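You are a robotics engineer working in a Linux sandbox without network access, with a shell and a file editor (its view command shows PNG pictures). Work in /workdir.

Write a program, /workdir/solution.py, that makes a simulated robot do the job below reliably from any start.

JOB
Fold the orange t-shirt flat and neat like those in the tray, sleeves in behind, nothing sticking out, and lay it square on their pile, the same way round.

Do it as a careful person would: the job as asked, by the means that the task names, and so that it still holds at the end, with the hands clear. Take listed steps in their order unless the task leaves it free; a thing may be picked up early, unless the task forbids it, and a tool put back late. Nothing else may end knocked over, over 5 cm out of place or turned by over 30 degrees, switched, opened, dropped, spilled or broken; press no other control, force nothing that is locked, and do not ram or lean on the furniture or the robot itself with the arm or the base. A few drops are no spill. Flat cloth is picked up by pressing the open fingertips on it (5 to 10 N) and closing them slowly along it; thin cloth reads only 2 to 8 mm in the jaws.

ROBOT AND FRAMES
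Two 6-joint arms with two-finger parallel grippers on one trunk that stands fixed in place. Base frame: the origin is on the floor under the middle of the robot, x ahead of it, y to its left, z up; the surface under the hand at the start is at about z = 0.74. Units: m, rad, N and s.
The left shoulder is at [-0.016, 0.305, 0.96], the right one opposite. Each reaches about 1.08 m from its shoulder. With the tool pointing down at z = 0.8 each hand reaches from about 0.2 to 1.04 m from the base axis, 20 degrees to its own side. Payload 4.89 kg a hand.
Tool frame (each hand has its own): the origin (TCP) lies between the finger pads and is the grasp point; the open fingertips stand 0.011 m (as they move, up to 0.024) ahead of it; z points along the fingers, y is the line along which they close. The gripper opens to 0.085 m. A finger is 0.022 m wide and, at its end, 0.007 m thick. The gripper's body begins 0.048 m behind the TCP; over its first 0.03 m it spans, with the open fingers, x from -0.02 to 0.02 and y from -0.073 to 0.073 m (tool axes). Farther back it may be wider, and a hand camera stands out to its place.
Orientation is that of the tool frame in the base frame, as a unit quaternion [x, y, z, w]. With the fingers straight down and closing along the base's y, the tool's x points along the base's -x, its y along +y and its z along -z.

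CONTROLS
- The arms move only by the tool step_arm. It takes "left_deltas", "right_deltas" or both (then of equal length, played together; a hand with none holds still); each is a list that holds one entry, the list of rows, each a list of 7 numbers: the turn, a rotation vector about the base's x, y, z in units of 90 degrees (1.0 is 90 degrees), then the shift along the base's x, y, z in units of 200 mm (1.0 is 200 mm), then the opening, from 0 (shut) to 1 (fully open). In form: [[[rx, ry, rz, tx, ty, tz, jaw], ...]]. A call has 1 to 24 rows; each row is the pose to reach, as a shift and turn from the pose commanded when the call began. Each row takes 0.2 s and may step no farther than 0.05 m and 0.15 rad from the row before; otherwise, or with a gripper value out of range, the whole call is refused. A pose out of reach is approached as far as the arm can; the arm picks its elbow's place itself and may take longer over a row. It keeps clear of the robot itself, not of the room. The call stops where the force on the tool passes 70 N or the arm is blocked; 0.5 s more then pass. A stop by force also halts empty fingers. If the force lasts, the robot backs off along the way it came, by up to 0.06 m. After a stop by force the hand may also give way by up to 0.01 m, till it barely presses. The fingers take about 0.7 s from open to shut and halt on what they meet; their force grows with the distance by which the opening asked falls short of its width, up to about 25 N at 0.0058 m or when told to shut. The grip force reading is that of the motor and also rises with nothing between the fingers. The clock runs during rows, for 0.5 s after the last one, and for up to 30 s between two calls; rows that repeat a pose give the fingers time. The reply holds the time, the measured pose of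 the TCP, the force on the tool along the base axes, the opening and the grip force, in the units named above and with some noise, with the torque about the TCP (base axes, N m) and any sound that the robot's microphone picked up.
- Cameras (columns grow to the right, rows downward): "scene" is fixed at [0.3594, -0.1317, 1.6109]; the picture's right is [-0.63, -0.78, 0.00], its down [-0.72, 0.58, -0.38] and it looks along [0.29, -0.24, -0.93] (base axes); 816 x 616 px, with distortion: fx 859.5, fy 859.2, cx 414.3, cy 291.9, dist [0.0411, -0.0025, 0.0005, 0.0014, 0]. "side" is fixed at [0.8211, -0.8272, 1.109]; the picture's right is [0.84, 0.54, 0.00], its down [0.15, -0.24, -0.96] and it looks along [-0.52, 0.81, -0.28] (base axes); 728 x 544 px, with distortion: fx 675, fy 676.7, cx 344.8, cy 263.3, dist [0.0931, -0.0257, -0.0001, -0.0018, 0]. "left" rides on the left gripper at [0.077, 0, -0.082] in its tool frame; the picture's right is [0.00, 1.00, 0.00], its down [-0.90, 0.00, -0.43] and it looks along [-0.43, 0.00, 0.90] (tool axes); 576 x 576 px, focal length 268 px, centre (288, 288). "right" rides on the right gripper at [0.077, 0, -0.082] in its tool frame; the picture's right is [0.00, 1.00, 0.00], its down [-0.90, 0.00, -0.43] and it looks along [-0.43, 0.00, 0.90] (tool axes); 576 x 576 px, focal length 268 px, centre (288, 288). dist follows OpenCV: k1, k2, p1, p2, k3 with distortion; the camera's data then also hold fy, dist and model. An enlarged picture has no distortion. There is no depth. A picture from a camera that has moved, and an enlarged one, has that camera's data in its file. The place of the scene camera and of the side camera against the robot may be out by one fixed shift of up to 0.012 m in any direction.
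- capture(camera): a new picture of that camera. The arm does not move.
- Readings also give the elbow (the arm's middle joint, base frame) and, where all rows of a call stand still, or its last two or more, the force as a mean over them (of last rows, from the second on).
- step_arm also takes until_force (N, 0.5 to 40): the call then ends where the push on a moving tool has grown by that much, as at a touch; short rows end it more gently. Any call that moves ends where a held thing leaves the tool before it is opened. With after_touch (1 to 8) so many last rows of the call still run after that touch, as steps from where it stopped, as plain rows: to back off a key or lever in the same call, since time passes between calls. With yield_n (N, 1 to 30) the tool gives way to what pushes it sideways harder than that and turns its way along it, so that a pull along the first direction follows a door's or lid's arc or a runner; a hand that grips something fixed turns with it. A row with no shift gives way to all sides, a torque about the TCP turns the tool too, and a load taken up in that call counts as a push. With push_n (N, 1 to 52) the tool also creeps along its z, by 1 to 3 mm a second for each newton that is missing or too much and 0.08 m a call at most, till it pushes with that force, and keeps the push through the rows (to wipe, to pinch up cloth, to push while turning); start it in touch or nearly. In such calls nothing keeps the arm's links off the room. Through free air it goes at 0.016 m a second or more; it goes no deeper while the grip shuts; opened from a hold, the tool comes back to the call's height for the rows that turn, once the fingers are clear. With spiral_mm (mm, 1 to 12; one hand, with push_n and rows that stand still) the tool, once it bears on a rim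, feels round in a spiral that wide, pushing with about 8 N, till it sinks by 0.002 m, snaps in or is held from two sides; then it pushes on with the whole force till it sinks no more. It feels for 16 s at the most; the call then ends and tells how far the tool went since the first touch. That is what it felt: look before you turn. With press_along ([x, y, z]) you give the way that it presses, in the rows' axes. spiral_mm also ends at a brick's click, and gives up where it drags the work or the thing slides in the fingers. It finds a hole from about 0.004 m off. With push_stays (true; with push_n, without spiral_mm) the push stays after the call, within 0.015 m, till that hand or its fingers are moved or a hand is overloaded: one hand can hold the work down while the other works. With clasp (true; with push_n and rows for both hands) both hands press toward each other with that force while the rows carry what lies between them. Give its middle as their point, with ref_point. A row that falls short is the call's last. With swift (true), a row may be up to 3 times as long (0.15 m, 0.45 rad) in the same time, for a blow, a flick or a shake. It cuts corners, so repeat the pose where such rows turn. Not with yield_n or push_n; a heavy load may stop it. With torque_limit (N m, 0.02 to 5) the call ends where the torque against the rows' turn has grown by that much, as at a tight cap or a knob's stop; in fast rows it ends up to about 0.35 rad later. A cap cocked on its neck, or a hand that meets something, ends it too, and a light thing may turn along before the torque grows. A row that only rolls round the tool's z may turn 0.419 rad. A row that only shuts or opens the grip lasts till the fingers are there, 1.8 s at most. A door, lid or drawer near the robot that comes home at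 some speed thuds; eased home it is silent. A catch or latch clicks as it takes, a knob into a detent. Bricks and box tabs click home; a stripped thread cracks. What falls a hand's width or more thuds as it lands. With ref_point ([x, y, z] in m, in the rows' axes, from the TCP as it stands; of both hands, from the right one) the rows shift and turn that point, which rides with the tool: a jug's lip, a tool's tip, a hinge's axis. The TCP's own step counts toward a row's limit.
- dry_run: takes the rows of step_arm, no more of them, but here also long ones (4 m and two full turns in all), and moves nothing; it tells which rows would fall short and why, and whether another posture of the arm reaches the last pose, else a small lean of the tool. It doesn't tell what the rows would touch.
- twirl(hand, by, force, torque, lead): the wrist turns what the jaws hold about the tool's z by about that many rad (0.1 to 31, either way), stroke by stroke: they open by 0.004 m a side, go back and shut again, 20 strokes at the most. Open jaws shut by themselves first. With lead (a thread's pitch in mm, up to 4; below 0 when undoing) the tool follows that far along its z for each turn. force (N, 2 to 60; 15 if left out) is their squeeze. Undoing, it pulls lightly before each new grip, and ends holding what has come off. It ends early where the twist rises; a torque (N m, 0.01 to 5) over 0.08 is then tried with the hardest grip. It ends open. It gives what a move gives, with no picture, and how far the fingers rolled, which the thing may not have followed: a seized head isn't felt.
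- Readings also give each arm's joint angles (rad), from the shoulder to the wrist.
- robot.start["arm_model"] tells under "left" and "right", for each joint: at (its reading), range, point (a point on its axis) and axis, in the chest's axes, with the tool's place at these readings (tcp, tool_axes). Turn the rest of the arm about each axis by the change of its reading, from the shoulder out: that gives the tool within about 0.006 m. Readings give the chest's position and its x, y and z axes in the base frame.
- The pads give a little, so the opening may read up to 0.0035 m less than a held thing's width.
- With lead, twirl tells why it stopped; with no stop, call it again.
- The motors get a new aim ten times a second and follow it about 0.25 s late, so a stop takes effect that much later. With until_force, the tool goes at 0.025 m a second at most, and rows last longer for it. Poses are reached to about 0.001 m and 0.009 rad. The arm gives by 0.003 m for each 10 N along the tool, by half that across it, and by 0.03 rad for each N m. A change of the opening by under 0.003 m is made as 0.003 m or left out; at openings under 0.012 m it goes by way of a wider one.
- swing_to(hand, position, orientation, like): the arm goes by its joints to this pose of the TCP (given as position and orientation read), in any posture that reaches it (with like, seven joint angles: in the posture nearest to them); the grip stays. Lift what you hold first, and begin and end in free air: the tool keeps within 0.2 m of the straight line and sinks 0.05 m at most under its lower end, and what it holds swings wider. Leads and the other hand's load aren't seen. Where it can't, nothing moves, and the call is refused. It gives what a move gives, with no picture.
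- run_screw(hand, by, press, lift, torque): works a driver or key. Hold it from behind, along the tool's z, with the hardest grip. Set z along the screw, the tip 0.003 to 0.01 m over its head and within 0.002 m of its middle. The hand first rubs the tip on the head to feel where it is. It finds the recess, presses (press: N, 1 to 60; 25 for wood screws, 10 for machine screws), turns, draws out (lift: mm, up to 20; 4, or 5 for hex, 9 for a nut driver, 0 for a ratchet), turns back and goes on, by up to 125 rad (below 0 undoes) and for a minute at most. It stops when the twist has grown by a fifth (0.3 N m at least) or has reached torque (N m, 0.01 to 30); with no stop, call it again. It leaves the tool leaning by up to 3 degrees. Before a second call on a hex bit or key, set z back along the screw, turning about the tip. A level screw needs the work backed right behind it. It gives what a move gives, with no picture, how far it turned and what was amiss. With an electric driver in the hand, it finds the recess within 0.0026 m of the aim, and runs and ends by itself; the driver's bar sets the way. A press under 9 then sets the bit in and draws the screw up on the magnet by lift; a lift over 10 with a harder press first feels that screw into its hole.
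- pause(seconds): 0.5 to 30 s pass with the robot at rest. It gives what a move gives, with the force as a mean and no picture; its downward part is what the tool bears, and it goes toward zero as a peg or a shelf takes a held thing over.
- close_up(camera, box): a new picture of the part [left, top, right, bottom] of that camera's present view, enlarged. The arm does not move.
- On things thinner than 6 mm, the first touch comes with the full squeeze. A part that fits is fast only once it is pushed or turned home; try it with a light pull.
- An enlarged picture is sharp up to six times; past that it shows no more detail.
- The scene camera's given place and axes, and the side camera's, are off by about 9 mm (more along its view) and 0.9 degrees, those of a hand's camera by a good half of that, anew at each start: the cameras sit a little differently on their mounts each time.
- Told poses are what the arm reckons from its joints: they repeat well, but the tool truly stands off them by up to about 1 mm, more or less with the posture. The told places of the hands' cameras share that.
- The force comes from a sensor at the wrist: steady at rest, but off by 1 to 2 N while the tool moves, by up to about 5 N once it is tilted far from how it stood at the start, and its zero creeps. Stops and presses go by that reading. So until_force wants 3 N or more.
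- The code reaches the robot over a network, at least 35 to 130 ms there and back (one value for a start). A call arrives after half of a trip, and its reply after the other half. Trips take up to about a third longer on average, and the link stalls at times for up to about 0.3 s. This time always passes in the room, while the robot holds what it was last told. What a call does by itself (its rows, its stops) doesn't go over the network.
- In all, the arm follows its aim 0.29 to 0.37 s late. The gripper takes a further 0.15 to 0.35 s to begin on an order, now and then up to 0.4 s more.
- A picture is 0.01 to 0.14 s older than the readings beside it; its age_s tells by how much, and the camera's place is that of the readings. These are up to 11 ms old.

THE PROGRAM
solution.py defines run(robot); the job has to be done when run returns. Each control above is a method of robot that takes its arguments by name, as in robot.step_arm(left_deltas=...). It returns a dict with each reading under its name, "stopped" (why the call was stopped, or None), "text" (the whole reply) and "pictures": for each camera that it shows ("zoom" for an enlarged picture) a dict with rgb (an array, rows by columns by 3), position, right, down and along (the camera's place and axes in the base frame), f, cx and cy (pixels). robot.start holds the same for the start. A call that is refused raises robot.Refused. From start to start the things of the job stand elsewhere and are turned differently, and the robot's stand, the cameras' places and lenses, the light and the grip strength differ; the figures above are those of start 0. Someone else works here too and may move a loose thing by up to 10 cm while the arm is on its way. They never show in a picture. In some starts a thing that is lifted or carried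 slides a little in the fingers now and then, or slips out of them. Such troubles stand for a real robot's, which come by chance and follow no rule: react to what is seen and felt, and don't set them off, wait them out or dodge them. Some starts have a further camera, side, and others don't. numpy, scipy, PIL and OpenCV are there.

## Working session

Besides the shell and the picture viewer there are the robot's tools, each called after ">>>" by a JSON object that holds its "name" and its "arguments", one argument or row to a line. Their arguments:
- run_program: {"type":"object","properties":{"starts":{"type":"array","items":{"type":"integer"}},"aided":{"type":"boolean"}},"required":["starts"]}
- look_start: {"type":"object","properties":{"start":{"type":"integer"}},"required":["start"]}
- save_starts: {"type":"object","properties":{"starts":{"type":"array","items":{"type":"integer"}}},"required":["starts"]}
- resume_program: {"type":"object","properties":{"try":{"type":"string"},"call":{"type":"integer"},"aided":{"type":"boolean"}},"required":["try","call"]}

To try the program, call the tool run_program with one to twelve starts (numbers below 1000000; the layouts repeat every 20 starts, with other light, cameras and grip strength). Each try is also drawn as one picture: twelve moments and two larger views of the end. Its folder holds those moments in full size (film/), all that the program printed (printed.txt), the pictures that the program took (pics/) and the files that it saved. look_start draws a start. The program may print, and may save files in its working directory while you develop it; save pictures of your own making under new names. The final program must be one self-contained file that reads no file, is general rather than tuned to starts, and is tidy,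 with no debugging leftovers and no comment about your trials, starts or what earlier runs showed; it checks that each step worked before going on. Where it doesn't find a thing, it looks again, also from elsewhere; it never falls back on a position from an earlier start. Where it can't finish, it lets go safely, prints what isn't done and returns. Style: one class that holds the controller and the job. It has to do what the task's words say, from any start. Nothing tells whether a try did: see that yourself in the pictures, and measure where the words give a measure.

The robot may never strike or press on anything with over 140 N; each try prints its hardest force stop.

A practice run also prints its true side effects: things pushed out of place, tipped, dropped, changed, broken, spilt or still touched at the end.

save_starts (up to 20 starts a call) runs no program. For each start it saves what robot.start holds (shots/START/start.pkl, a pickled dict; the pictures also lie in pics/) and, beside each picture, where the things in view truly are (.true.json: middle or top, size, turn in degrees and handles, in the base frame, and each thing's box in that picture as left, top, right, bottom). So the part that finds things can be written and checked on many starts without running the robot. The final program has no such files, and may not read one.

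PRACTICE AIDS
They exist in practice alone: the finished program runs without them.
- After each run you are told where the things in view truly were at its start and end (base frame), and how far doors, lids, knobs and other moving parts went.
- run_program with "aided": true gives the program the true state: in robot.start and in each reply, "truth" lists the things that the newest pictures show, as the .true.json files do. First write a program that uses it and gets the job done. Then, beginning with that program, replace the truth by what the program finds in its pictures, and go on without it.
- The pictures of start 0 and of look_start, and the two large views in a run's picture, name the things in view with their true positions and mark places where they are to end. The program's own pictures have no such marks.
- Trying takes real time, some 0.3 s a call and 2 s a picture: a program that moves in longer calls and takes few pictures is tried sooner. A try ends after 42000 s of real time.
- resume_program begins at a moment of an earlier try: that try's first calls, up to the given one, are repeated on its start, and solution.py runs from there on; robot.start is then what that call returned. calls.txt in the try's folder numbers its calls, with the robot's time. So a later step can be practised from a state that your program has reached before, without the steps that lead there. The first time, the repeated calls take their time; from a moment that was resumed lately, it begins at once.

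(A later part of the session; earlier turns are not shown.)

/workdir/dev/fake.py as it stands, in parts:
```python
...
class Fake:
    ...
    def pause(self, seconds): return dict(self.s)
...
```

```bash
cd /workdir && ls dev runs && cat dev/base.py dev/base2.py
```

```text
dev:
base.py
base2.py
cal.py
e1.py
e1b.py
e2.py
e3.py
fake.py
geo.py
mont.py
show.py

runs:
002_start4
003_start4
004_start4
005_start11
005_start12
005_start14
005_start9
006_start0
006_start1
006_start10
006_start11
006_start2
006_start3
006_start4
006_start5
006_start6
006_start7
006_start8
006_start9
import time, pickle, os, sys
import numpy as np, cv2
from scipy.spatial.transform import Rotation as Rot

HANDS = ('left', 'right')
def unit(v):
    v = np.asarray(v, float); return v / np.linalg.norm(v)
def frame(z, y):
    z = unit(z); y = np.asarray(y, float); y = unit(y - z * (y @ z))
    return Rot.from_matrix(np.column_stack([np.cross(y, z), y, z]))
def down(yaw=0.0):
    return Rot.from_euler('z', yaw) * Rot.from_quat([0, 1, 0, 0])

class Base:
    def __init__(self, robot):
        self.robot = robot
        self.last = robot.start
        self.pos = {h: np.array(robot.start[h + '_position'], float) for h in HANDS}
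        self.rot = {h: Rot.from_quat(robot.start[h + '_orientation']) for h in HANDS}
        self.jaw = {h: float(np.clip(robot.start[h + '_width'] / 0.085, 0, 1)) for h in HANDS}
        for h in HANDS:
            if self.jaw[h] < 0.12: self.jaw[h] = 0.0
        self.t0 = time.time(); self.n = 0
    def log(self, *a):
        print('[%6.1f %6.0f]' % (self.last['time'], time.time() - self.t0), *a, flush=True)
    def state(self, tag=''):
        r = self.last
        self.log(tag, r['stopped'] or '', *['| %s p%s w%.4f F%s g%.0f' % (h[0], np.round(r[h + '_position'], 3).tolist(), r[h + '_width'], np.round(r[h + '_wrist_force'], 1).tolist(), r[h + '_gripper_force']) for h in HANDS])
    def keep(self, r, tag):
        self.n += 1
        with open('%03d_%s.pkl' % (self.n, tag), 'wb') as f: pickle.dump(r, f)
    def shot(self, cam, tag=''):
        r = self.robot.capture(camera=cam); self.keep(r, tag + cam); return r
    def zoom(self, cam, box, tag=''):
        r = self.robot.close_up(camera=cam, box=box); self.keep(r, tag + 'zoom'); return r
    def play(self, rows, **kw):
        """rows: {hand: [(pos, rot, jaw), ...]}"""
        n = len(next(iter(rows.values())))
        for a in range(0, n, 24):
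            args = {}
            for h, rr in rows.items():
                args[h + '_deltas'] = [[[*map(float, (r * self.rot[h].inv()).as_rotvec() / (np.pi / 2)), *map(float, (p - self.pos[h]) / 0.2), float(j)] for p, r, j in rr[a:a + 24]]]
            self.last = self.robot.step_arm(**args, **kw)
            for h, rr in rows.items():
                p, r, j = rr[a:a + 24][-1]
                self.pos[h], self.rot[h], self.jaw[h] = np.array(p), r, j
                if self.last['stopped'] or 'push_n' in kw or np.linalg.norm(p - self.last[h + '_position']) > 0.008:
                    self.pos[h] = np.array(self.last[h + '_position']); self.rot[h] = Rot.from_quat(self.last[h + '_orientation'])
            if self.last['stopped']: break
        return self.last
    def go(self, step=0.045, turn=0.14, hold=0, **kw):
        """go(left=[(pos, rot, jaw), ...waypoints], right=...)"""
        way = {h: kw.pop(h) for h in HANDS if h in kw}
        way = {h: (w if isinstance(w, list) else [w]) for h, w in way.items()}
        cur = {h: (self.pos[h], self.rot[h], self.jaw[h]) for h in way}
        rows = {h: [] for h in way}
        for k in range(len(next(iter(way.values())))):
            tg = {}
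            n = 1
            for h in way:
                w = tuple(way[h][k]) + (None,) * (3 - len(way[h][k]))
                tg[h] = tuple(c if v is None else v for c, v in zip(cur[h], w))
                n = max(n, np.linalg.norm(np.array(tg[h][0]) - cur[h][0]) / step, (tg[h][1] * cur[h][1].inv()).magnitude() / turn)
            n = int(np.ceil(n - 1e-9))
            for h in way:
                p0, r0, j0 = cur[h]; p1, r1, j1 = tg[h]; rv = (r1 * r0.inv()).as_rotvec()
                for i in range(1, n + 1):
                    s = i / n
                    rows[h].append((p0 + s * (np.array(p1) - p0), Rot.from_rotvec(rv * s) * r0, j0 + s * (j1 - j0)))
                cur[h] = (np.array(p1, float), r1, j1)
        for h in way: rows[h] += [rows[h][-1]] * hold
        return self.play(rows, **kw)

BASE = {'left': np.array([0.06, 0.42]), 'right': np.array([0.06, -0.42])}
SIDE = {'left': -0.134, 'right': 0.134}
def plane(hand, p):
    d = np.asarray(p[:2]) - BASE[hand]; D = np.linalg.norm(d)
    pan = np.arctan2(d[1], d[0]) - np.arcsin(SIDE[hand] / D)
    return pan, np.sqrt(D * D - SIDE[hand] ** 2)
def least_tilt(hand, p, arm=0.79):
    pan, r = plane(hand, p); h = p[2] - 0.96; rho = 0.262; D = np.hypot(r, h)
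    c = (D * D + rho * rho - arm * arm) / (2 * D * rho)
    return max(0.0, np.pi - np.arctan2(r, h) - np.arccos(np.clip(c, -1, 1)) - 0.392) if c > -1 else 0.0
def pose(hand, p, yaw, tilt=None):
    pan, r = plane(hand, p)
    t = least_tilt(hand, p) if tilt is None else tilt
    return Rot.from_rotvec(-t * np.array([-np.sin(pan), np.cos(pan), 0])) * down(yaw)

EXT_W = [0.0, 0.025, 0.0426, 0.0593, 0.072, 0.0851]; EXT = [0.0241, 0.0242, 0.0226, 0.0193, 0.0157, 0.011]
def ext(jaw): return float(np.interp(jaw * 0.085, EXT_W, EXT))
def wrap(a, period=2 * np.pi): return (a + period / 2) % period - period / 2
TZ = 0.74
class B2(Base):
    """waypoints are (x, y, z of the shut fingertips, yaw, jaw)"""
    def __init__(self, robot):
        super().__init__(robot)
        self.at = {h: np.array([*self.pos[h][:2], self.pos[h][2] - 0.024, 0.0, self.jaw[h]]) for h in HANDS}
        self.start = int(os.getcwd().split('start')[-1].split('_')[0]) if 'start' in os.getcwd() else -1
    def row(self, h, w):
        tcp = w[:3] + [0, 0, 0.024]
        for _ in range(3):
            R = pose(h, tcp, w[3]); tcp = w[:3] - 0.024 * R.as_matrix()[:, 2]
        return tcp, R, float(np.clip(w[4], 0, 1))
    def mv(self, speed=0.24, hold=0, **kw):
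        way = {h: np.atleast_2d(np.array(kw.pop(h), float)) for h in HANDS if h in kw}
        step = speed * 0.2; swift = step > 0.049
        turn = 0.14 if not swift else min(0.43, 0.14 * step / 0.048)
        rows = {h: [] for h in way}; ws = {h: [] for h in way}
        cur = {h: self.at[h].copy() for h in way}
        for k in range(len(next(iter(way.values())))):
            tg = {h: np.where(np.isnan(way[h][k]), cur[h], way[h][k]) for h in way}
            s = np.linspace(0, 1, 13); cost = np.zeros(12)
            for h in way:
                rr = [self.row(h, cur[h] + t * (tg[h] - cur[h])) for t in s]
                cost = np.maximum(cost, [max(np.linalg.norm(a[0] - c[0]) / step, (a[1] * c[1].inv()).magnitude() / turn * 1.08) for a, c in zip(rr, rr[1:])])
            cum = np.r_[0, np.cumsum(cost + 1e-9)]; n = max(1, int(np.ceil(cum[-1] - 1e-6)))
            for t in np.interp(np.arange(1, n + 1) / n * cum[-1], cum, s):
                for h in way:
                    w = cur[h] + t * (tg[h] - cur[h]); ws[h].append(w); rows[h].append(self.row(h, w))
            cur = tg
        for h in way: rows[h] += [rows[h][-1]] * hold
        if swift: kw['swift'] = True
        for h in way:   # bridge any gap between the commanded pose and the first row
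            pass
        r = self.play(rows, **kw)
        for h in way:
            self.at[h] = cur[h]
            if r['stopped'] or 'push_n' in kw:
                self.at[h][:3] = self.pos[h] + 0.024 * self.rot[h].as_matrix()[:, 2]
        if r['stopped']: self.log('STOP', r['stopped'])
        return r
    def pinch(self, spots, jaw=0.6, mode=0, push=7):
        """spots: {hand: (x, y, yaw)}"""
        lift = ext(jaw) - 0.024
        self.mv(**{h: [[x, y, TZ + 0.08, a, jaw]] for h, (x, y, a) in spots.items()}, speed=0.5)
        self.mv(**{h: [[x, y, TZ + 0.02, a, jaw], [x, y, TZ + lift + 0.004, a, jaw]] for h, (x, y, a) in spots.items()}); self.state('near')
        js = [jaw, jaw, jaw / 2, 0] if mode == 0 else [jaw, jaw, jaw] + list(np.linspace(jaw, 0, 7)[1:])
        for _ in range(2):
            r = self.play({h: [(self.pos[h] + [0.0006 * (i % 2) * (mode > 0), 0, 0], self.rot[h], j) for i, j in enumerate(js)] for h in spots}, push_n=push)
            self.state('pinch')
            if not r['stopped']: break
            js = [0.0, 0.0]
        for h in spots:
            self.at[h][:3] = self.pos[h] + 0.024 * self.rot[h].as_matrix()[:, 2]; self.at[h][4] = 0
    def tee(self, r):
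        for t in r.get('truth', []):
            if t['name'] == 'orange t-shirt':
                self.log('   tee', t['own_corners'], 'neck', t['neck'], 'open', t['lies_open'], 'top', t['top_z'], {k: v for k, v in t.items() if k not in ('own_corners', 'neck', 'lies_open', 'top_z', 'name', 'corners')}); return t
    def look(self, cam, tag=''):
        r = self.shot(cam, tag); return r['pictures'][cam], self.tee(r)

def project(pic, P):
    d = np.asarray(P, float) - pic['position']
    z = d @ pic['along']; z = np.where(z > 1e-3, z, np.nan)
    return np.stack([pic['f'] * (d @ pic['right']) / z + pic['cx'], pic['f'] * (d @ pic['down']) / z + pic['cy']], -1)
RES = 0.003
GX, GY = np.meshgrid(np.arange(1.2, 0.1, -RES), np.arange(0.3, -1.2, -RES), indexing='ij')
def cloth_points(pic, near, z=0.745, ymin=-9):
    uv = np.nan_to_num(project(pic, np.stack([GX, GY, np.full_like(GX, z)], -1)), nan=-9).astype(np.float32) - 0.5
    hsv = cv2.cvtColor(cv2.remap(pic['rgb'], uv[..., 0], uv[..., 1], cv2.INTER_LINEAR), cv2.COLOR_RGB2HSV)
    m = ((hsv[..., 0] < 17) & (hsv[..., 1] > 120) & (hsv[..., 2] > 40) & (GY > ymin)).astype(np.uint8)
    m = cv2.morphologyEx(m, cv2.MORPH_OPEN, np.ones((2, 2), np.uint8))
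    n, lab, st, _ = cv2.connectedComponentsWithStats(m)
    best = max(range(1, n), key=lambda i: np.sum((lab == i) & (np.hypot(GX - near[0], GY - near[1]) < 0.2)))
    return np.column_stack([GX[lab == best], GY[lab == best]])
def tip_of(P, score, inset=0.022):
    t = P[np.argmax(score)]
    d = unit(t - P[np.linalg.norm(P - t, axis=1) < 0.045].mean(0))
    return t - inset * d, np.arctan2(d[1], d[0])
def near_yaw(h, p, a):
    pan = plane(h, p)[0]
    return pan + wrap(a - pan, np.pi)
```

```bash
cd /workdir && cat dev/e2.py dev/e3.py dev/geo.py dev/cal.py dev/show.py dev/fake.py dev/mont.py; ls runs/006_start0
```

```text
def run(robot):
    b = B2(robot); n = np.nan
    c = np.array(b.tee(robot.start)['centre']); N = np.round((c[:2] - [0.045, 0.005]) / 0.05) * 0.05 + [0.045, 0.005]
    var = b.start % 2; mode = (b.start // 2) % 2
    b.log('N', N, 'var', var, 'mode', mode)
    b.mv(right=[0.6, -0.55, 1.2, 0, 1], left=[0.45, 0.2, 1.2, 0, 1], speed=0.6)
    for yaw in (0, 1.5, -1.5):
        b.mv(right=[n, n, n, yaw, 1], left=[n, n, n, yaw - 0.5, 1], speed=0.6, hold=1); b.shot('right', 'cal'); b.shot('left', 'cal')
    b.mv(right=[N[0], N[1], 1.1, 0, 1], left=[n, n, n, -0.5, 1], speed=0.6, hold=1)
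    pic, _ = b.look('right')
    P = cloth_points(pic, N, 0.77)
    if var == 0:
        b.mv(right=[[c[0], c[1], 0.9, 0, 1], [c[0], c[1], 0.825, 0, 1], [n, n, 0.824, n, 0]], hold=3); b.state('top grip')
    else:
        P = cloth_points(pic, N, 0.75)
        t, a = tip_of(P, np.linalg.norm(P - P.mean(0), axis=1))
        b.pinch({'right': (*t, near_yaw('right', t, a))}, mode=mode)
    H = 0.42 if var == 0 else 0.62
    b.mv(right=[[n, n, TZ + 0.1, n, 0], [N[0] - 0.03, N[1] + 0.25, TZ + H, 0, 0]], speed=0.5, hold=2); b.state('hang'); b.look('scene')
    end = np.array([N[0] - 0.03, N[1] + 0.25]) + (H - 0.05) * np.array([0.4, -0.92])
    b.mv(right=[[*end, TZ + 0.05, 0, 0], [*(end + [0.01, -0.02]), TZ + 0.05, 0, 0.7], [*(end + [0.02, -0.04]), TZ + 0.1, 0, 1]]); b.state('laid')
    b.mv(right=[N[0], N[1] + 0.05, 1.15, 0, 1], speed=0.6, hold=1)
    pic, _ = b.look('right'); b.look('scene')
    P = cloth_points(pic, N + [0, 0.1])
    t, a = tip_of(P, np.linalg.norm(P - end, axis=1))
    b.mv(right=[*(t + [0.05, 0]), 0.92, 0, 1], speed=0.6, hold=1)
    pic, _ = b.look('right'); P = cloth_points(pic, t); P = P[np.linalg.norm(P - t, axis=1) < 0.09]
    t, a = tip_of(P, np.linalg.norm(P - end, axis=1))
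    b.pinch({'right': (*t, near_yaw('right', t, a))}, mode=mode)
    b.look('right')
    top = np.array([N[0] - 0.05, N[1] + 0.3]); d = np.array([0.3, -0.954])
    b.mv(right=[[n, n, TZ + 0.1, n, 0], [*top, TZ + 0.7, 0, 0]], speed=0.5, hold=2); b.state('hang'); b.look('scene'); b.look('side')
    end = top + 0.52 * d
    b.mv(right=[[*end, TZ + 0.15, 0, 0]], left=[[*(top + [0, 0.1]), 1.05, -0.8, 1]]); b.state('laid')
    pic, _ = b.look('left'); b.look('scene')
    P = cloth_points(pic, top + 0.15 * d)
    t, a = tip_of(P, np.linalg.norm(P - end, axis=1))
    b.pinch({'left': (*t, near_yaw('left', t, a))}, mode=mode)
    b.look('left')
    mid = np.array([N[0] + 0.1, N[1] + 0.07]); e = np.array([-0.2, 0.98]); f = np.array([0.98, 0.2])
    def both(m, half, z, jaw=0): return dict(left=[*(m + e * half), z, n, jaw], right=[*(m - e * half), z, n, jaw])
    b.mv(**both(mid, 0.24, TZ + 0.5), speed=0.45, hold=2); b.state('up'); b.look('scene')
    b.mv(**both(mid, 0.34, TZ + 0.5), until_force=4); b.state('stretch'); b.look('scene'); b.look('side')
    half = np.linalg.norm(b.at['left'][:2] - b.at['right'][:2]) / 2; b.log('span', 2 * half)
    b.mv(**both(mid + 0.06 * f, half, TZ + 0.38)); b.state()
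    b.mv(**both(mid - 0.24 * f, half, TZ + 0.03)); b.state('laid')
    b.mv(left=[[n, n, TZ + 0.031, n, 0.7], [n, n, TZ + 0.04, n, 0.7], [n, n, TZ + 0.15, n, 1]], right=[[n, n, TZ + 0.031, n, 0.7], [n, n, TZ + 0.04, n, 0.7], [n, n, TZ + 0.15, n, 1]]); b.state('released')
    b.mv(left=[0.45, 0.25, 1.1, -0.5, 1], right=[N[0], N[1] + 0.05, 1.2, 0, 1], speed=0.6, hold=1); b.state()
    b.look('right'); b.look('scene')
    for _ in range(3):
        b.last = robot.pause(seconds=1.0); b.state('pause')
def run(robot):
    b = B2(robot); n = np.nan
    b.keep(robot.start, 'start')
    views = [((0.50, -0.62, 1.20, 0.0), (0.45, 0.20, 1.20, -0.5), 0), ((0.62, -0.50, 1.15, 1.5), (0.55, 0.10, 1.15, -2.0), 0), ((0.70, -0.45, 1.15, -1.5), (0.55, 0.05, 1.15, 1.0), 0),
             ((0.68, -0.55, 1.05, -2.8), (0.62, 0.0, 1.05, -3.2), 0), ((0.55, -0.70, 1.0, -0.5), (0.5, -0.1, 1.0, -0.7), 0), ((0.55, -0.25, 1.20, 0.0), (0.45, 0.25, 1.15, -1.2), 0)]
    for r, l, _ in views:
        b.mv(right=[*r, 1], left=[*l, 1], speed=0.5, hold=3); b.state(); b.shot('right', 'cal'); b.shot('left', 'cal')
    for t, yaw in ((0.5, 1.5), (-0.4, 0.0)):
        pr, pl = np.array([0.62, -0.5, 1.05]), np.array([0.5, 0.05, 1.05])
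        b.go(right=(pr, pose('right', pr, yaw, t)), left=(pl, pose('left', pl, -0.6 - yaw, t)), hold=3); b.state(); b.shot('right', 'cal'); b.shot('left', 'cal')
import numpy as np, cv2
def project(pic, P):
    d = np.asarray(P, float) - pic['position']
    z = d @ pic['along']; z = np.where(z > 1e-3, z, np.nan)
    x = d @ pic['right'] / z; y = d @ pic['down'] / z
    if 'dist' in pic:
        k1, k2, p1, p2, k3 = pic['dist']; r2 = x * x + y * y
        g = 1 + r2 * (k1 + r2 * (k2 + r2 * k3))
        x, y = x * g + 2 * p1 * x * y + p2 * (r2 + 2 * x * x), y * g + p1 * (r2 + 2 * y * y) + 2 * p2 * x * y
    return np.stack([pic['f'] * x + pic['cx'], pic.get('fy', pic['f']) * y + pic['cy']], -1)
def ortho(pic, x0=0.1, x1=1.2, y0=-1.2, y1=0.3, res=0.002, z=0.742):
    """rows: x from far to near; columns: y from left to right"""
    X, Y = np.meshgrid(np.arange(x1, x0, -res), np.arange(y1, y0, -res), indexing='ij')
    uv = np.nan_to_num(project(pic, np.stack([X, Y, np.full_like(X, z)], -1)), nan=-9).astype(np.float32) - 0.5
    return cv2.remap(pic['rgb'], uv[..., 0], uv[..., 1], cv2.INTER_LINEAR)
def grid(im, x0=0.1, x1=1.2, y0=-1.2, y1=0.3, res=0.002):
    im = im.copy()
    for x in np.arange(np.ceil(x0 * 10) / 10, x1, 0.1):
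        r = int(round((x1 - x) / res)); cv2.line(im, (0, r), (8, r), (255, 255, 255)); cv2.putText(im, '%.1f' % x, (10, r + 4), 0, 0.4, (255, 255, 0))
        for y in np.arange(np.ceil(y0 * 10) / 10, y1, 0.1):
            cv2.circle(im, (int(round((y1 - y) / res)), r), 1, (255, 255, 255), -1)
    for y in np.arange(np.ceil(y0 * 10) / 10, y1, 0.1):
        c = int(round((y1 - y) / res)); cv2.putText(im, '%.1f' % y, (c - 12, im.shape[0] - 4), 0, 0.4, (255, 255, 0))
    return im
import numpy as np, cv2, pickle, glob, sys, time
from scipy.spatial.transform import Rotation as Rot
from scipy.optimize import least_squares
def axes(pic): return np.column_stack([pic['right'], pic['down'], pic['along']])
def nadir(pic, f=230, size=640):
    """the picture as a camera at the same place, looking straight down, would see it"""
    K = np.array([[pic['f'], 0, pic['cx'] - 0.5], [0, pic['f'], pic['cy'] - 0.5], [0, 0, 1]])
    Kn = np.array([[f, 0, size / 2], [0, f, size / 2], [0, 0, 1]])
    H = Kn @ np.diag([1, -1, -1]) @ axes(pic) @ np.linalg.inv(K)
    g = cv2.cvtColor(pic['rgb'], cv2.COLOR_RGB2GRAY)
    m = np.zeros(g.shape, np.uint8); m[6:int(g.shape[0] * 0.58), 6:-6] = 255
    return cv2.warpPerspective(g, H, (size, size)), cv2.warpPerspective(m, H, (size, size)), np.linalg.inv(K) @ np.linalg.inv(H)
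def calibrate(pics):
    sift = cv2.SIFT_create(contrastThreshold=0.01)
    feats = []
    for p in pics:
        g, m, back = nadir(p)
        kp, des = sift.detectAndCompute(g, cv2.erode(m, np.ones((9, 9), np.uint8)))
        r = np.c_[[k.pt for k in kp], np.ones(len(kp))] ; r[:, :2] -= 0.25; r = r @ back.T
        feats.append((r / np.linalg.norm(r, axis=1, keepdims=True), des))
    A, B, I, J = [], [], [], []
    for i in range(len(pics)):
        for j in range(i):
            for a, b in cv2.BFMatcher().knnMatch(feats[i][1], feats[j][1], k=2):
                if a.distance < 0.7 * b.distance:
                    A.append(feats[i][0][a.queryIdx]); B.append(feats[j][0][a.trainIdx]); I.append(i); J.append(j)
    A, B = np.array(A), np.array(B); ax = np.array([axes(p) for p in pics]); pos = np.array([p['position'] for p in pics])
    def gaps(x):
        R = Rot.from_rotvec(x[:3]).as_matrix()
        a = np.einsum('nij,nj->ni', ax[I] @ R, A); b = np.einsum('nij,nj->ni', ax[J] @ R, B)
        base = (pos[I] + ax[I] @ x[3:]) - (pos[J] + ax[J] @ x[3:])
        na, nb = np.cross(base, a), np.cross(base, b)
        return np.sum(na * b, 1) / np.sqrt(np.sum(na * na, 1) + np.sum(nb * nb, 1))
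    x = np.zeros(6); prior = np.r_[[0.008] * 3, [0.005] * 3]
    for s in (0.01, 0.003, 0.0012):
        r = least_squares(lambda x: np.r_[gaps(x) / s, x / prior], x, loss='cauchy'); x = r.x
    g = gaps(x); sd = np.sqrt(np.diag(np.linalg.inv(r.jac.T @ r.jac)))
    print('n', len(g), 'inl', np.sum(abs(g) < 0.003), 'med %.4f -> %.4f' % (np.median(abs(gaps(0 * x))), np.median(abs(g))), 'rot deg', np.round(np.degrees(x[:3]), 2), 'mm', np.round(x[3:] * 1000, 1), 'sd', np.round(np.degrees(sd[:3]), 2), np.round(sd[3:] * 1000, 1))
    return x
def corrected(pic, x):
    ax = axes(pic); R = ax @ Rot.from_rotvec(x[:3]).as_matrix()
    return dict(pic, position=pic['position'] + ax @ x[3:], right=R[:, 0], down=R[:, 1], along=R[:, 2])
if __name__ == '__main__':
    for s in (9, 11, 12, 14):
        st = pickle.load(open(f'/workdir/shots/{s}/start.pkl', 'rb'))
        for h in ('right', 'left'):
            pics = [pickle.load(open(f, 'rb'))['pictures'][h] for f in sorted(glob.glob(f'/workdir/runs/005_start{s}/00[1-7]_*{h}.pkl'))]
            t = time.time(); print(s, h, len(pics), end=' '); calibrate(pics)
            print('   +start', end=' '); calibrate(pics + [st['pictures'][h]])
    print(time.time() - t)
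import sys, glob, os
sys.path.insert(0,'/workdir/dev')
from mont import mont
d=sys.argv[1]; lo=int(sys.argv[2]) if len(sys.argv)>2 else 1; hi=int(sys.argv[3]) if len(sys.argv)>3 else 9999
fs=[f for f in sorted(glob.glob(d+'/pics/*.png')) if lo<=int(os.path.basename(f).split('_')[0])<=hi]
mont(fs,sys.argv[6] if len(sys.argv)>6 else '/workdir/view/a.png',int(sys.argv[4]) if len(sys.argv)>4 else 5,int(sys.argv[5]) if len(sys.argv)>5 else 340)
"""Kinematic stand-in that checks row limits; pictures are replayed from a saved start."""
import pickle, numpy as np, sys, importlib.util, os
from scipy.spatial.transform import Rotation as Rot
class Fake:
    class Refused(Exception): pass
    def __init__(self, k):
        import json
        self.start = pickle.load(open(f'/workdir/shots/{k}/start.pkl', 'rb')); self.s = dict(self.start)
        self.start['truth'] = self.s['truth'] = json.load(open(f'/workdir/shots/{k}/pics/000_scene.true.json'))['things']
    def step_arm(self, left_deltas=None, right_deltas=None, swift=False, **kw):
        k = 3 if swift else 1
        for h, d in (('left', left_deltas), ('right', right_deltas)):
            if d is None: continue
            rows = np.array(d[0]); assert 1 <= len(rows) <= 24
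            p = np.vstack([[0, 0, 0], rows[:, 3:6] * 0.2]); R = Rot.from_rotvec(np.vstack([[0, 0, 0], rows[:, :3] * np.pi / 2]))
            assert np.linalg.norm(np.diff(p, axis=0), axis=1).max() <= 0.05 * k, ('step', h, np.linalg.norm(np.diff(p, axis=0), axis=1))
            assert (R[1:] * R[:-1].inv()).magnitude().max() <= 0.15 * k, ('turn', h, (R[1:] * R[:-1].inv()).magnitude())
            self.s[h + '_position'] = list(np.array(self.s[h + '_position']) + p[-1]); self.s[h + '_orientation'] = list((R[-1] * Rot.from_quat(self.s[h + '_orientation'])).as_quat())
            self.s[h + '_width'] = max(rows[-1, 6] * 0.085, 0.003); n = len(rows)
        self.s['time'] += 0.2 * n + 0.8
        return dict(self.s)
    def capture(self, camera): return dict(self.s)
    def close_up(self, camera, box): return dict(self.s, pictures={'zoom': self.s['pictures'][camera]})
    def pause(self, seconds): return dict(self.s)
if __name__ == '__main__':
    k = int(sys.argv[1]); os.makedirs(f'/tmp/f_start{k}', exist_ok=True); os.chdir(f'/tmp/f_start{k}')
    spec = importlib.util.spec_from_file_location('s', '/workdir/solution.py'); m = importlib.util.module_from_spec(spec); spec.loader.exec_module(m)
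    m.run(Fake(k))
import sys, cv2, numpy as np, os
def mont(files, out, cols=3, h=500, labels=None):
    ims=[]
    for k,f in enumerate(files):
        im=cv2.imread(f) if isinstance(f,str) else f
        s=h/im.shape[0]; im=cv2.resize(im,(int(im.shape[1]*s),h),interpolation=cv2.INTER_AREA if s<1 else cv2.INTER_CUBIC)
        lab=labels[k] if labels else (os.path.basename(f)[:-4] if isinstance(f,str) else '')
        cv2.putText(im,lab,(4,16),0,0.5,(0,255,255),1); ims.append(im)
    rows=[np.hstack(ims[i:i+cols]) for i in range(0,len(ims),cols)]
    W=max(r.shape[1] for r in rows)
    cv2.imwrite(out,np.vstack([np.pad(r,((0,0),(0,W-r.shape[1]),(0,0))) for r in rows]))
if __name__=='__main__':
    mont(sys.argv[4:],sys.argv[1],int(sys.argv[2]),int(sys.argv[3]))
001_start.pkl
002_calright.pkl
003_calleft.pkl
004_calright.pkl
005_calleft.pkl
006_calright.pkl
007_calleft.pkl
008_calright.pkl
009_calleft.pkl
010_calright.pkl
011_calleft.pkl
012_calright.pkl
013_calleft.pkl
014_calright.pkl
015_calleft.pkl
016_calright.pkl
017_calleft.pkl
calls.txt
film
film.png
pics
printed.txt
solution.py
```

View /workdir/start0/pics/000_scene.png

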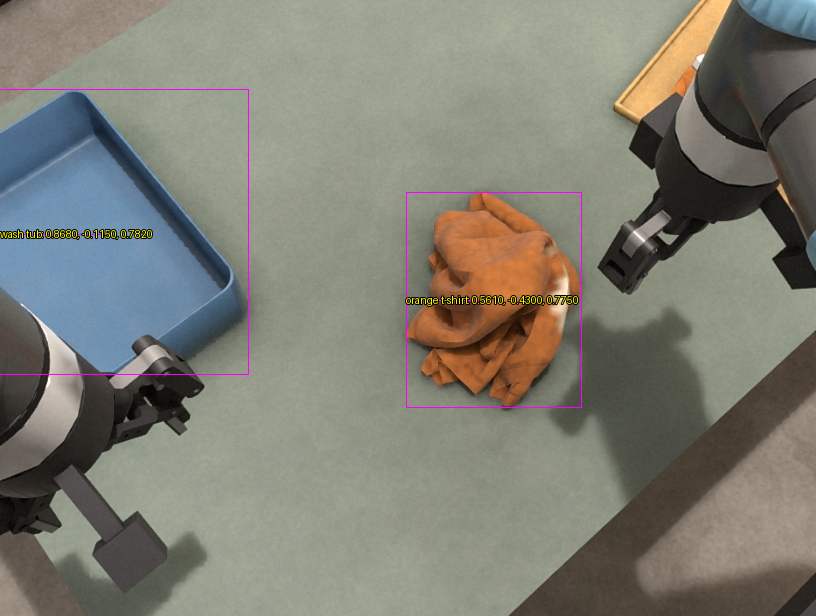

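```bash
cd /workdir && python3 dev/show.py runs/005_start9 7 99 5 300 view/a.png && python3 dev/show.py runs/006_start3 1 99 6 280 view/b.png
```

```text
(no output)
```

View /workdir/view/a.png

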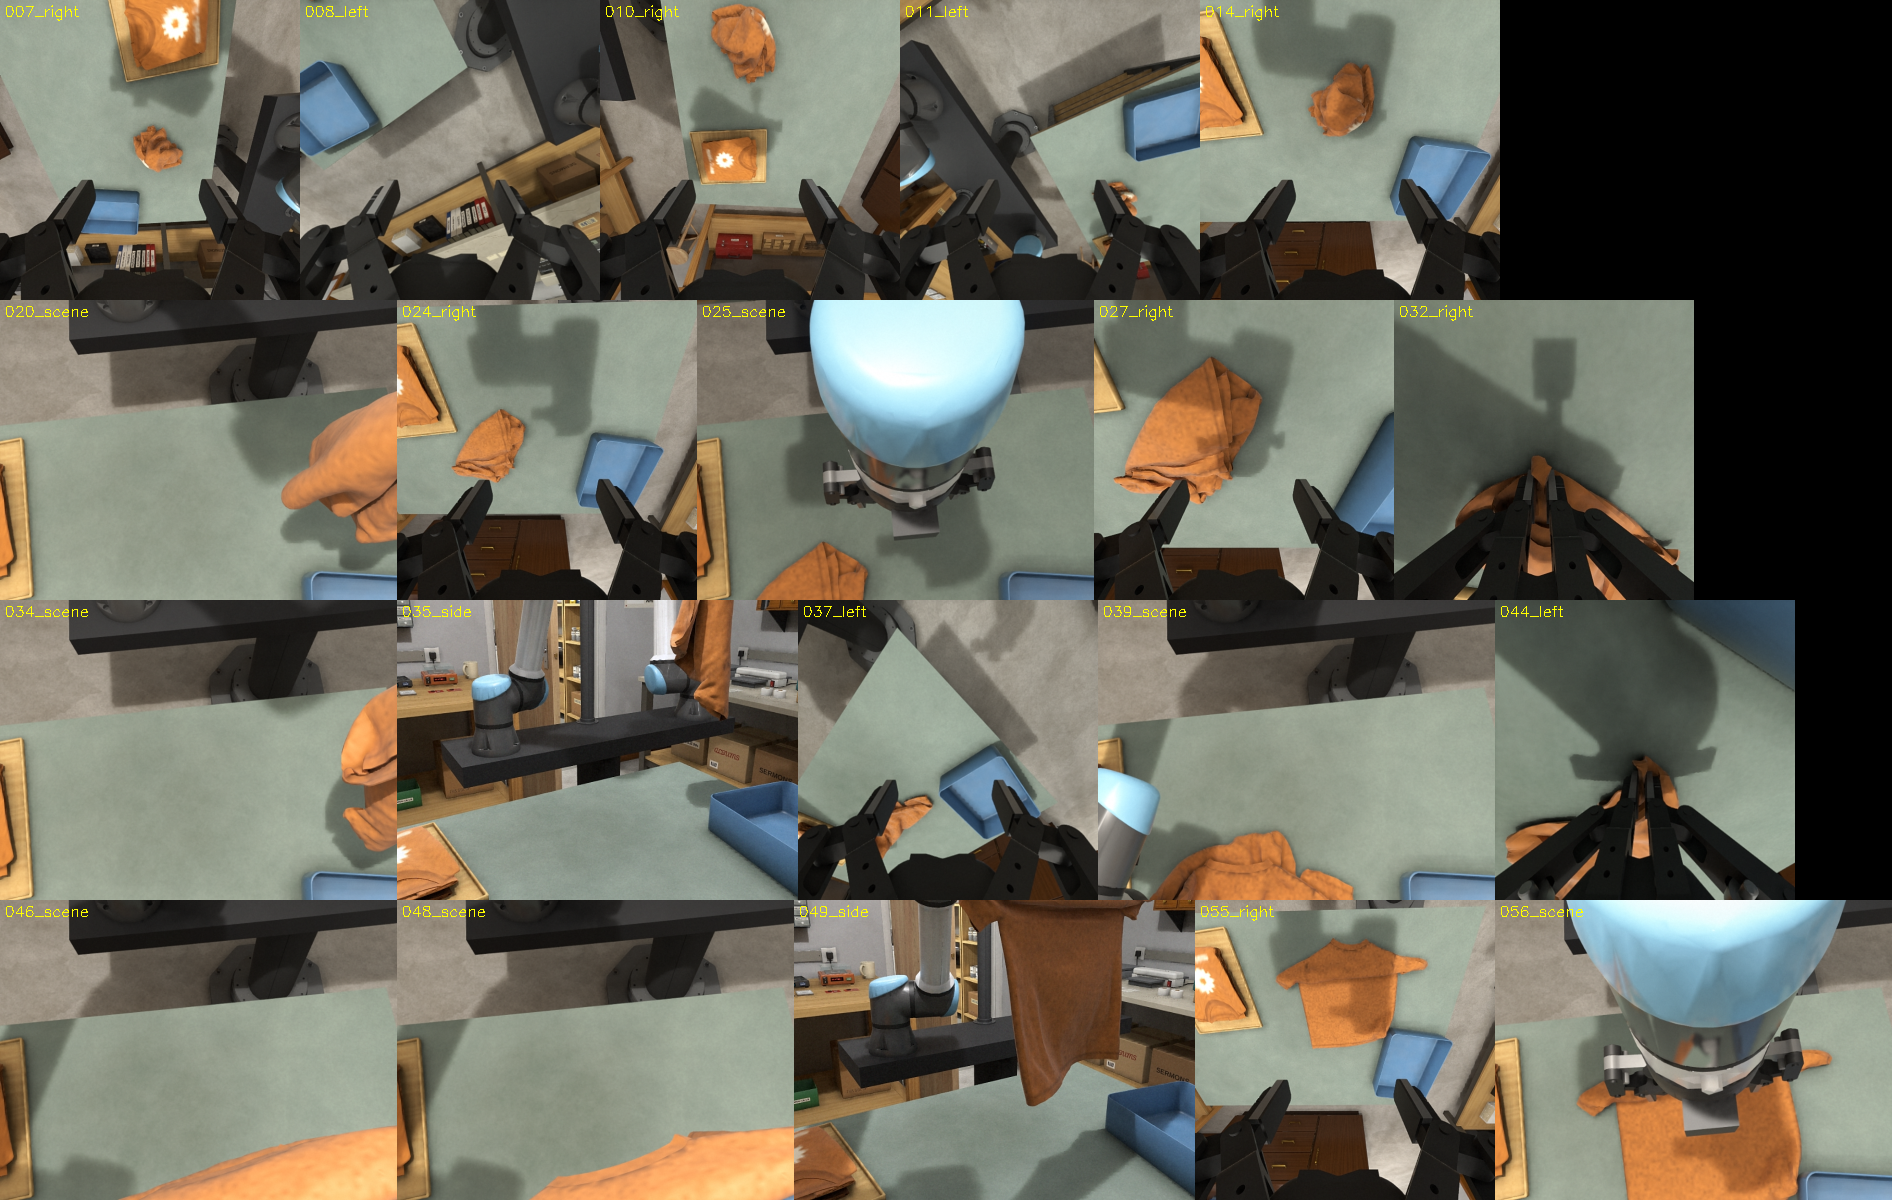

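View /workdir/view/b.png

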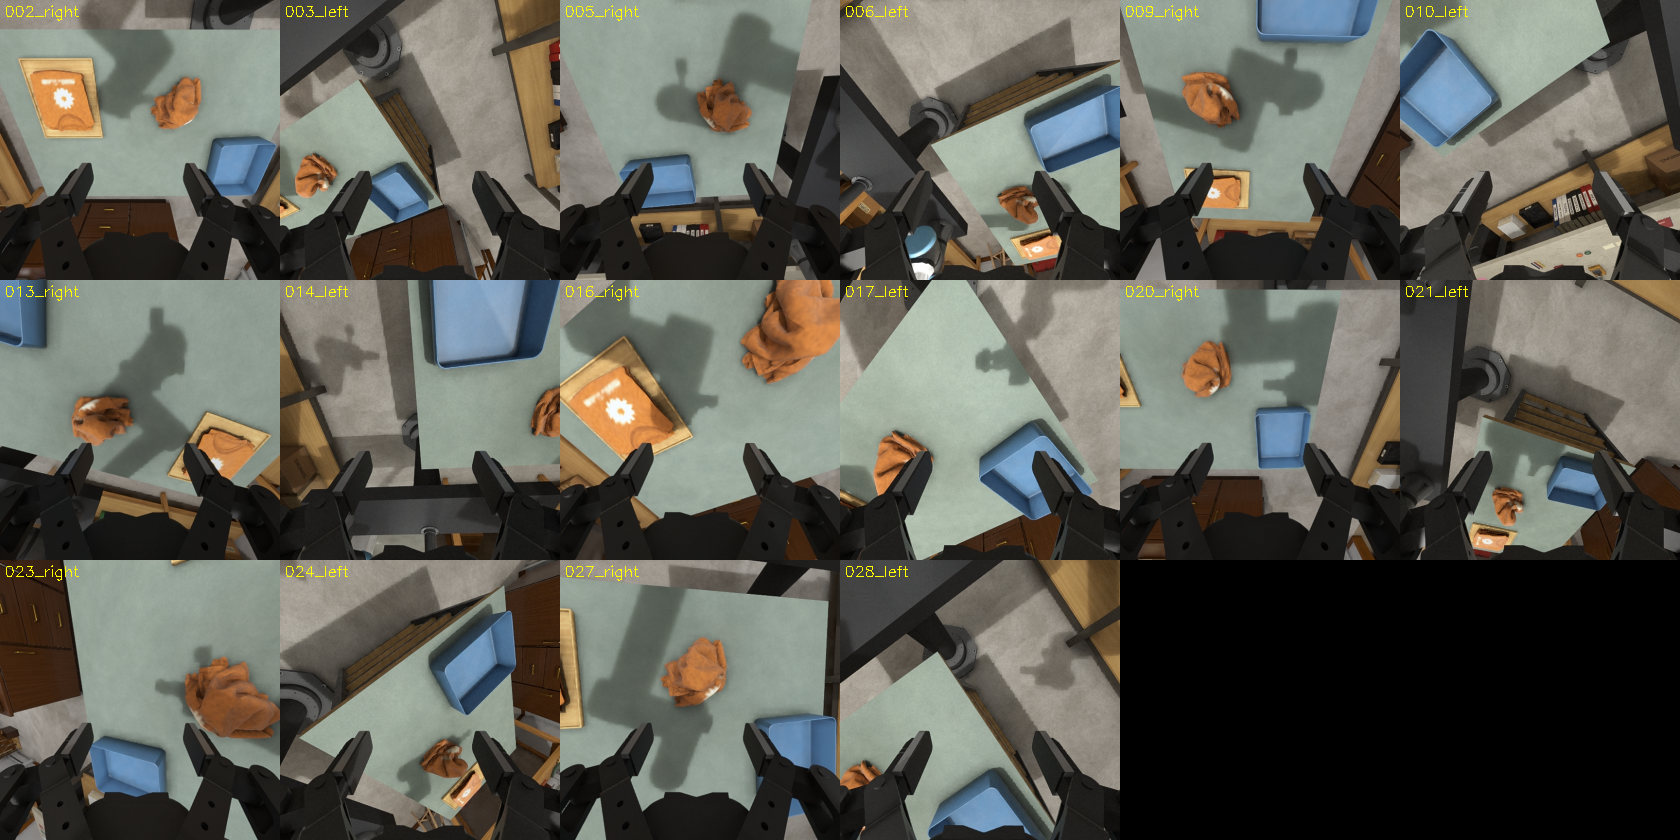

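```bash
cd /workdir && cat > solution.py <<'E'
import time
def run(robot):
    t=time.time(); r=robot.pause(seconds=10.0); print('wall %.0f %.0f'%(t%10000, time.time()%10000))
E
tail -5 runs/006_start0/calls.txt | cut -c1-200; tail -12 runs/005_start9/calls.txt | cut -c1-150
```

```text
20 23.7 s capture
21 23.8 s capture
22 27.7 s step_arm
23 27.8 s capture
24 27.9 s capture
40 67.0 s step_arm
41 67.1 s capture
42 67.2 s capture
43 68.7 s step_arm
44 71.4 s step_arm
45 74.2 s step_arm
46 75.9 s step_arm
47 76.0 s capture
48 76.2 s capture
49 77.8 s pause
50 79.4 s pause
51 81.0 s pause
```

>>> {"name": "resume_program", "arguments": {
  "try": "006_start0",
  "call": 3,
  "aided": true
}}

```text
start 0: the program ran to its end; ended at 13 s after 1 calls; force stops 0; side effects: none; picture: runs/007_start0/film.png
truly, at the start (base frame, m): orange t-shirt middle [0.561, -0.43, 0.775], its own corners (two of the hem, then the upper outer ends) [[0.642, -0.435, 0.742], [0.566, -0.453, 0.741], [0.544, -0.332, 0.741], [0.622, -0.503, 0.743]], the middle of its top edge [0.47, -0.377, 0.741], 17% lying open; wash tub middle [0.868, -0.115, 0.782], turned -90.0 degrees
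truly, at the end (base frame, m): orange t-shirt middle [0.561, -0.43, 0.775], its own corners (two of the hem, then the upper outer ends) [[0.642, -0.435, 0.742], [0.566, -0.453, 0.741], [0.544, -0.332, 0.741], [0.622, -0.503, 0.743]], the middle of its top edge [0.47, -0.377, 0.741], 17% lying open
wall 7269 7275
```

>>> {"name": "resume_program", "arguments": {
  "try": "006_start1",
  "call": 3,
  "aided": true
}}

```text
start 1: the program ran to its end; ended at 13 s after 1 calls; force stops 0; side effects: none; picture: runs/008_start1/film.png
truly, at the start (base frame, m): orange t-shirt middle [0.461, -0.33, 0.775], its own corners (two of the hem, then the upper outer ends) [[0.542, -0.335, 0.742], [0.466, -0.353, 0.741], [0.444, -0.232, 0.741], [0.522, -0.403, 0.743]], the middle of its top edge [0.37, -0.277, 0.741], 17% lying open; folded club shirt middle [0.432, -0.684, 0.776], turned -75.0 degrees; folded club shirt middle [0.434, -0.686, 0.755], turned -77.0 degrees; wash tub middle [0.741, -0.009, 0.782], turned -106.0 degrees; shirt tray middle [0.432, -0.691, 0.747], turned -76.0 degrees
truly, at the end (base frame, m): orange t-shirt middle [0.461, -0.33, 0.775], its own corners (two of the hem, then the upper outer ends) [[0.542, -0.335, 0.742], [0.466, -0.353, 0.741], [0.444, -0.232, 0.741], [0.522, -0.403, 0.743]], the middle of its top edge [0.37, -0.277, 0.741], 17% lying open
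wall 7306 7312
```

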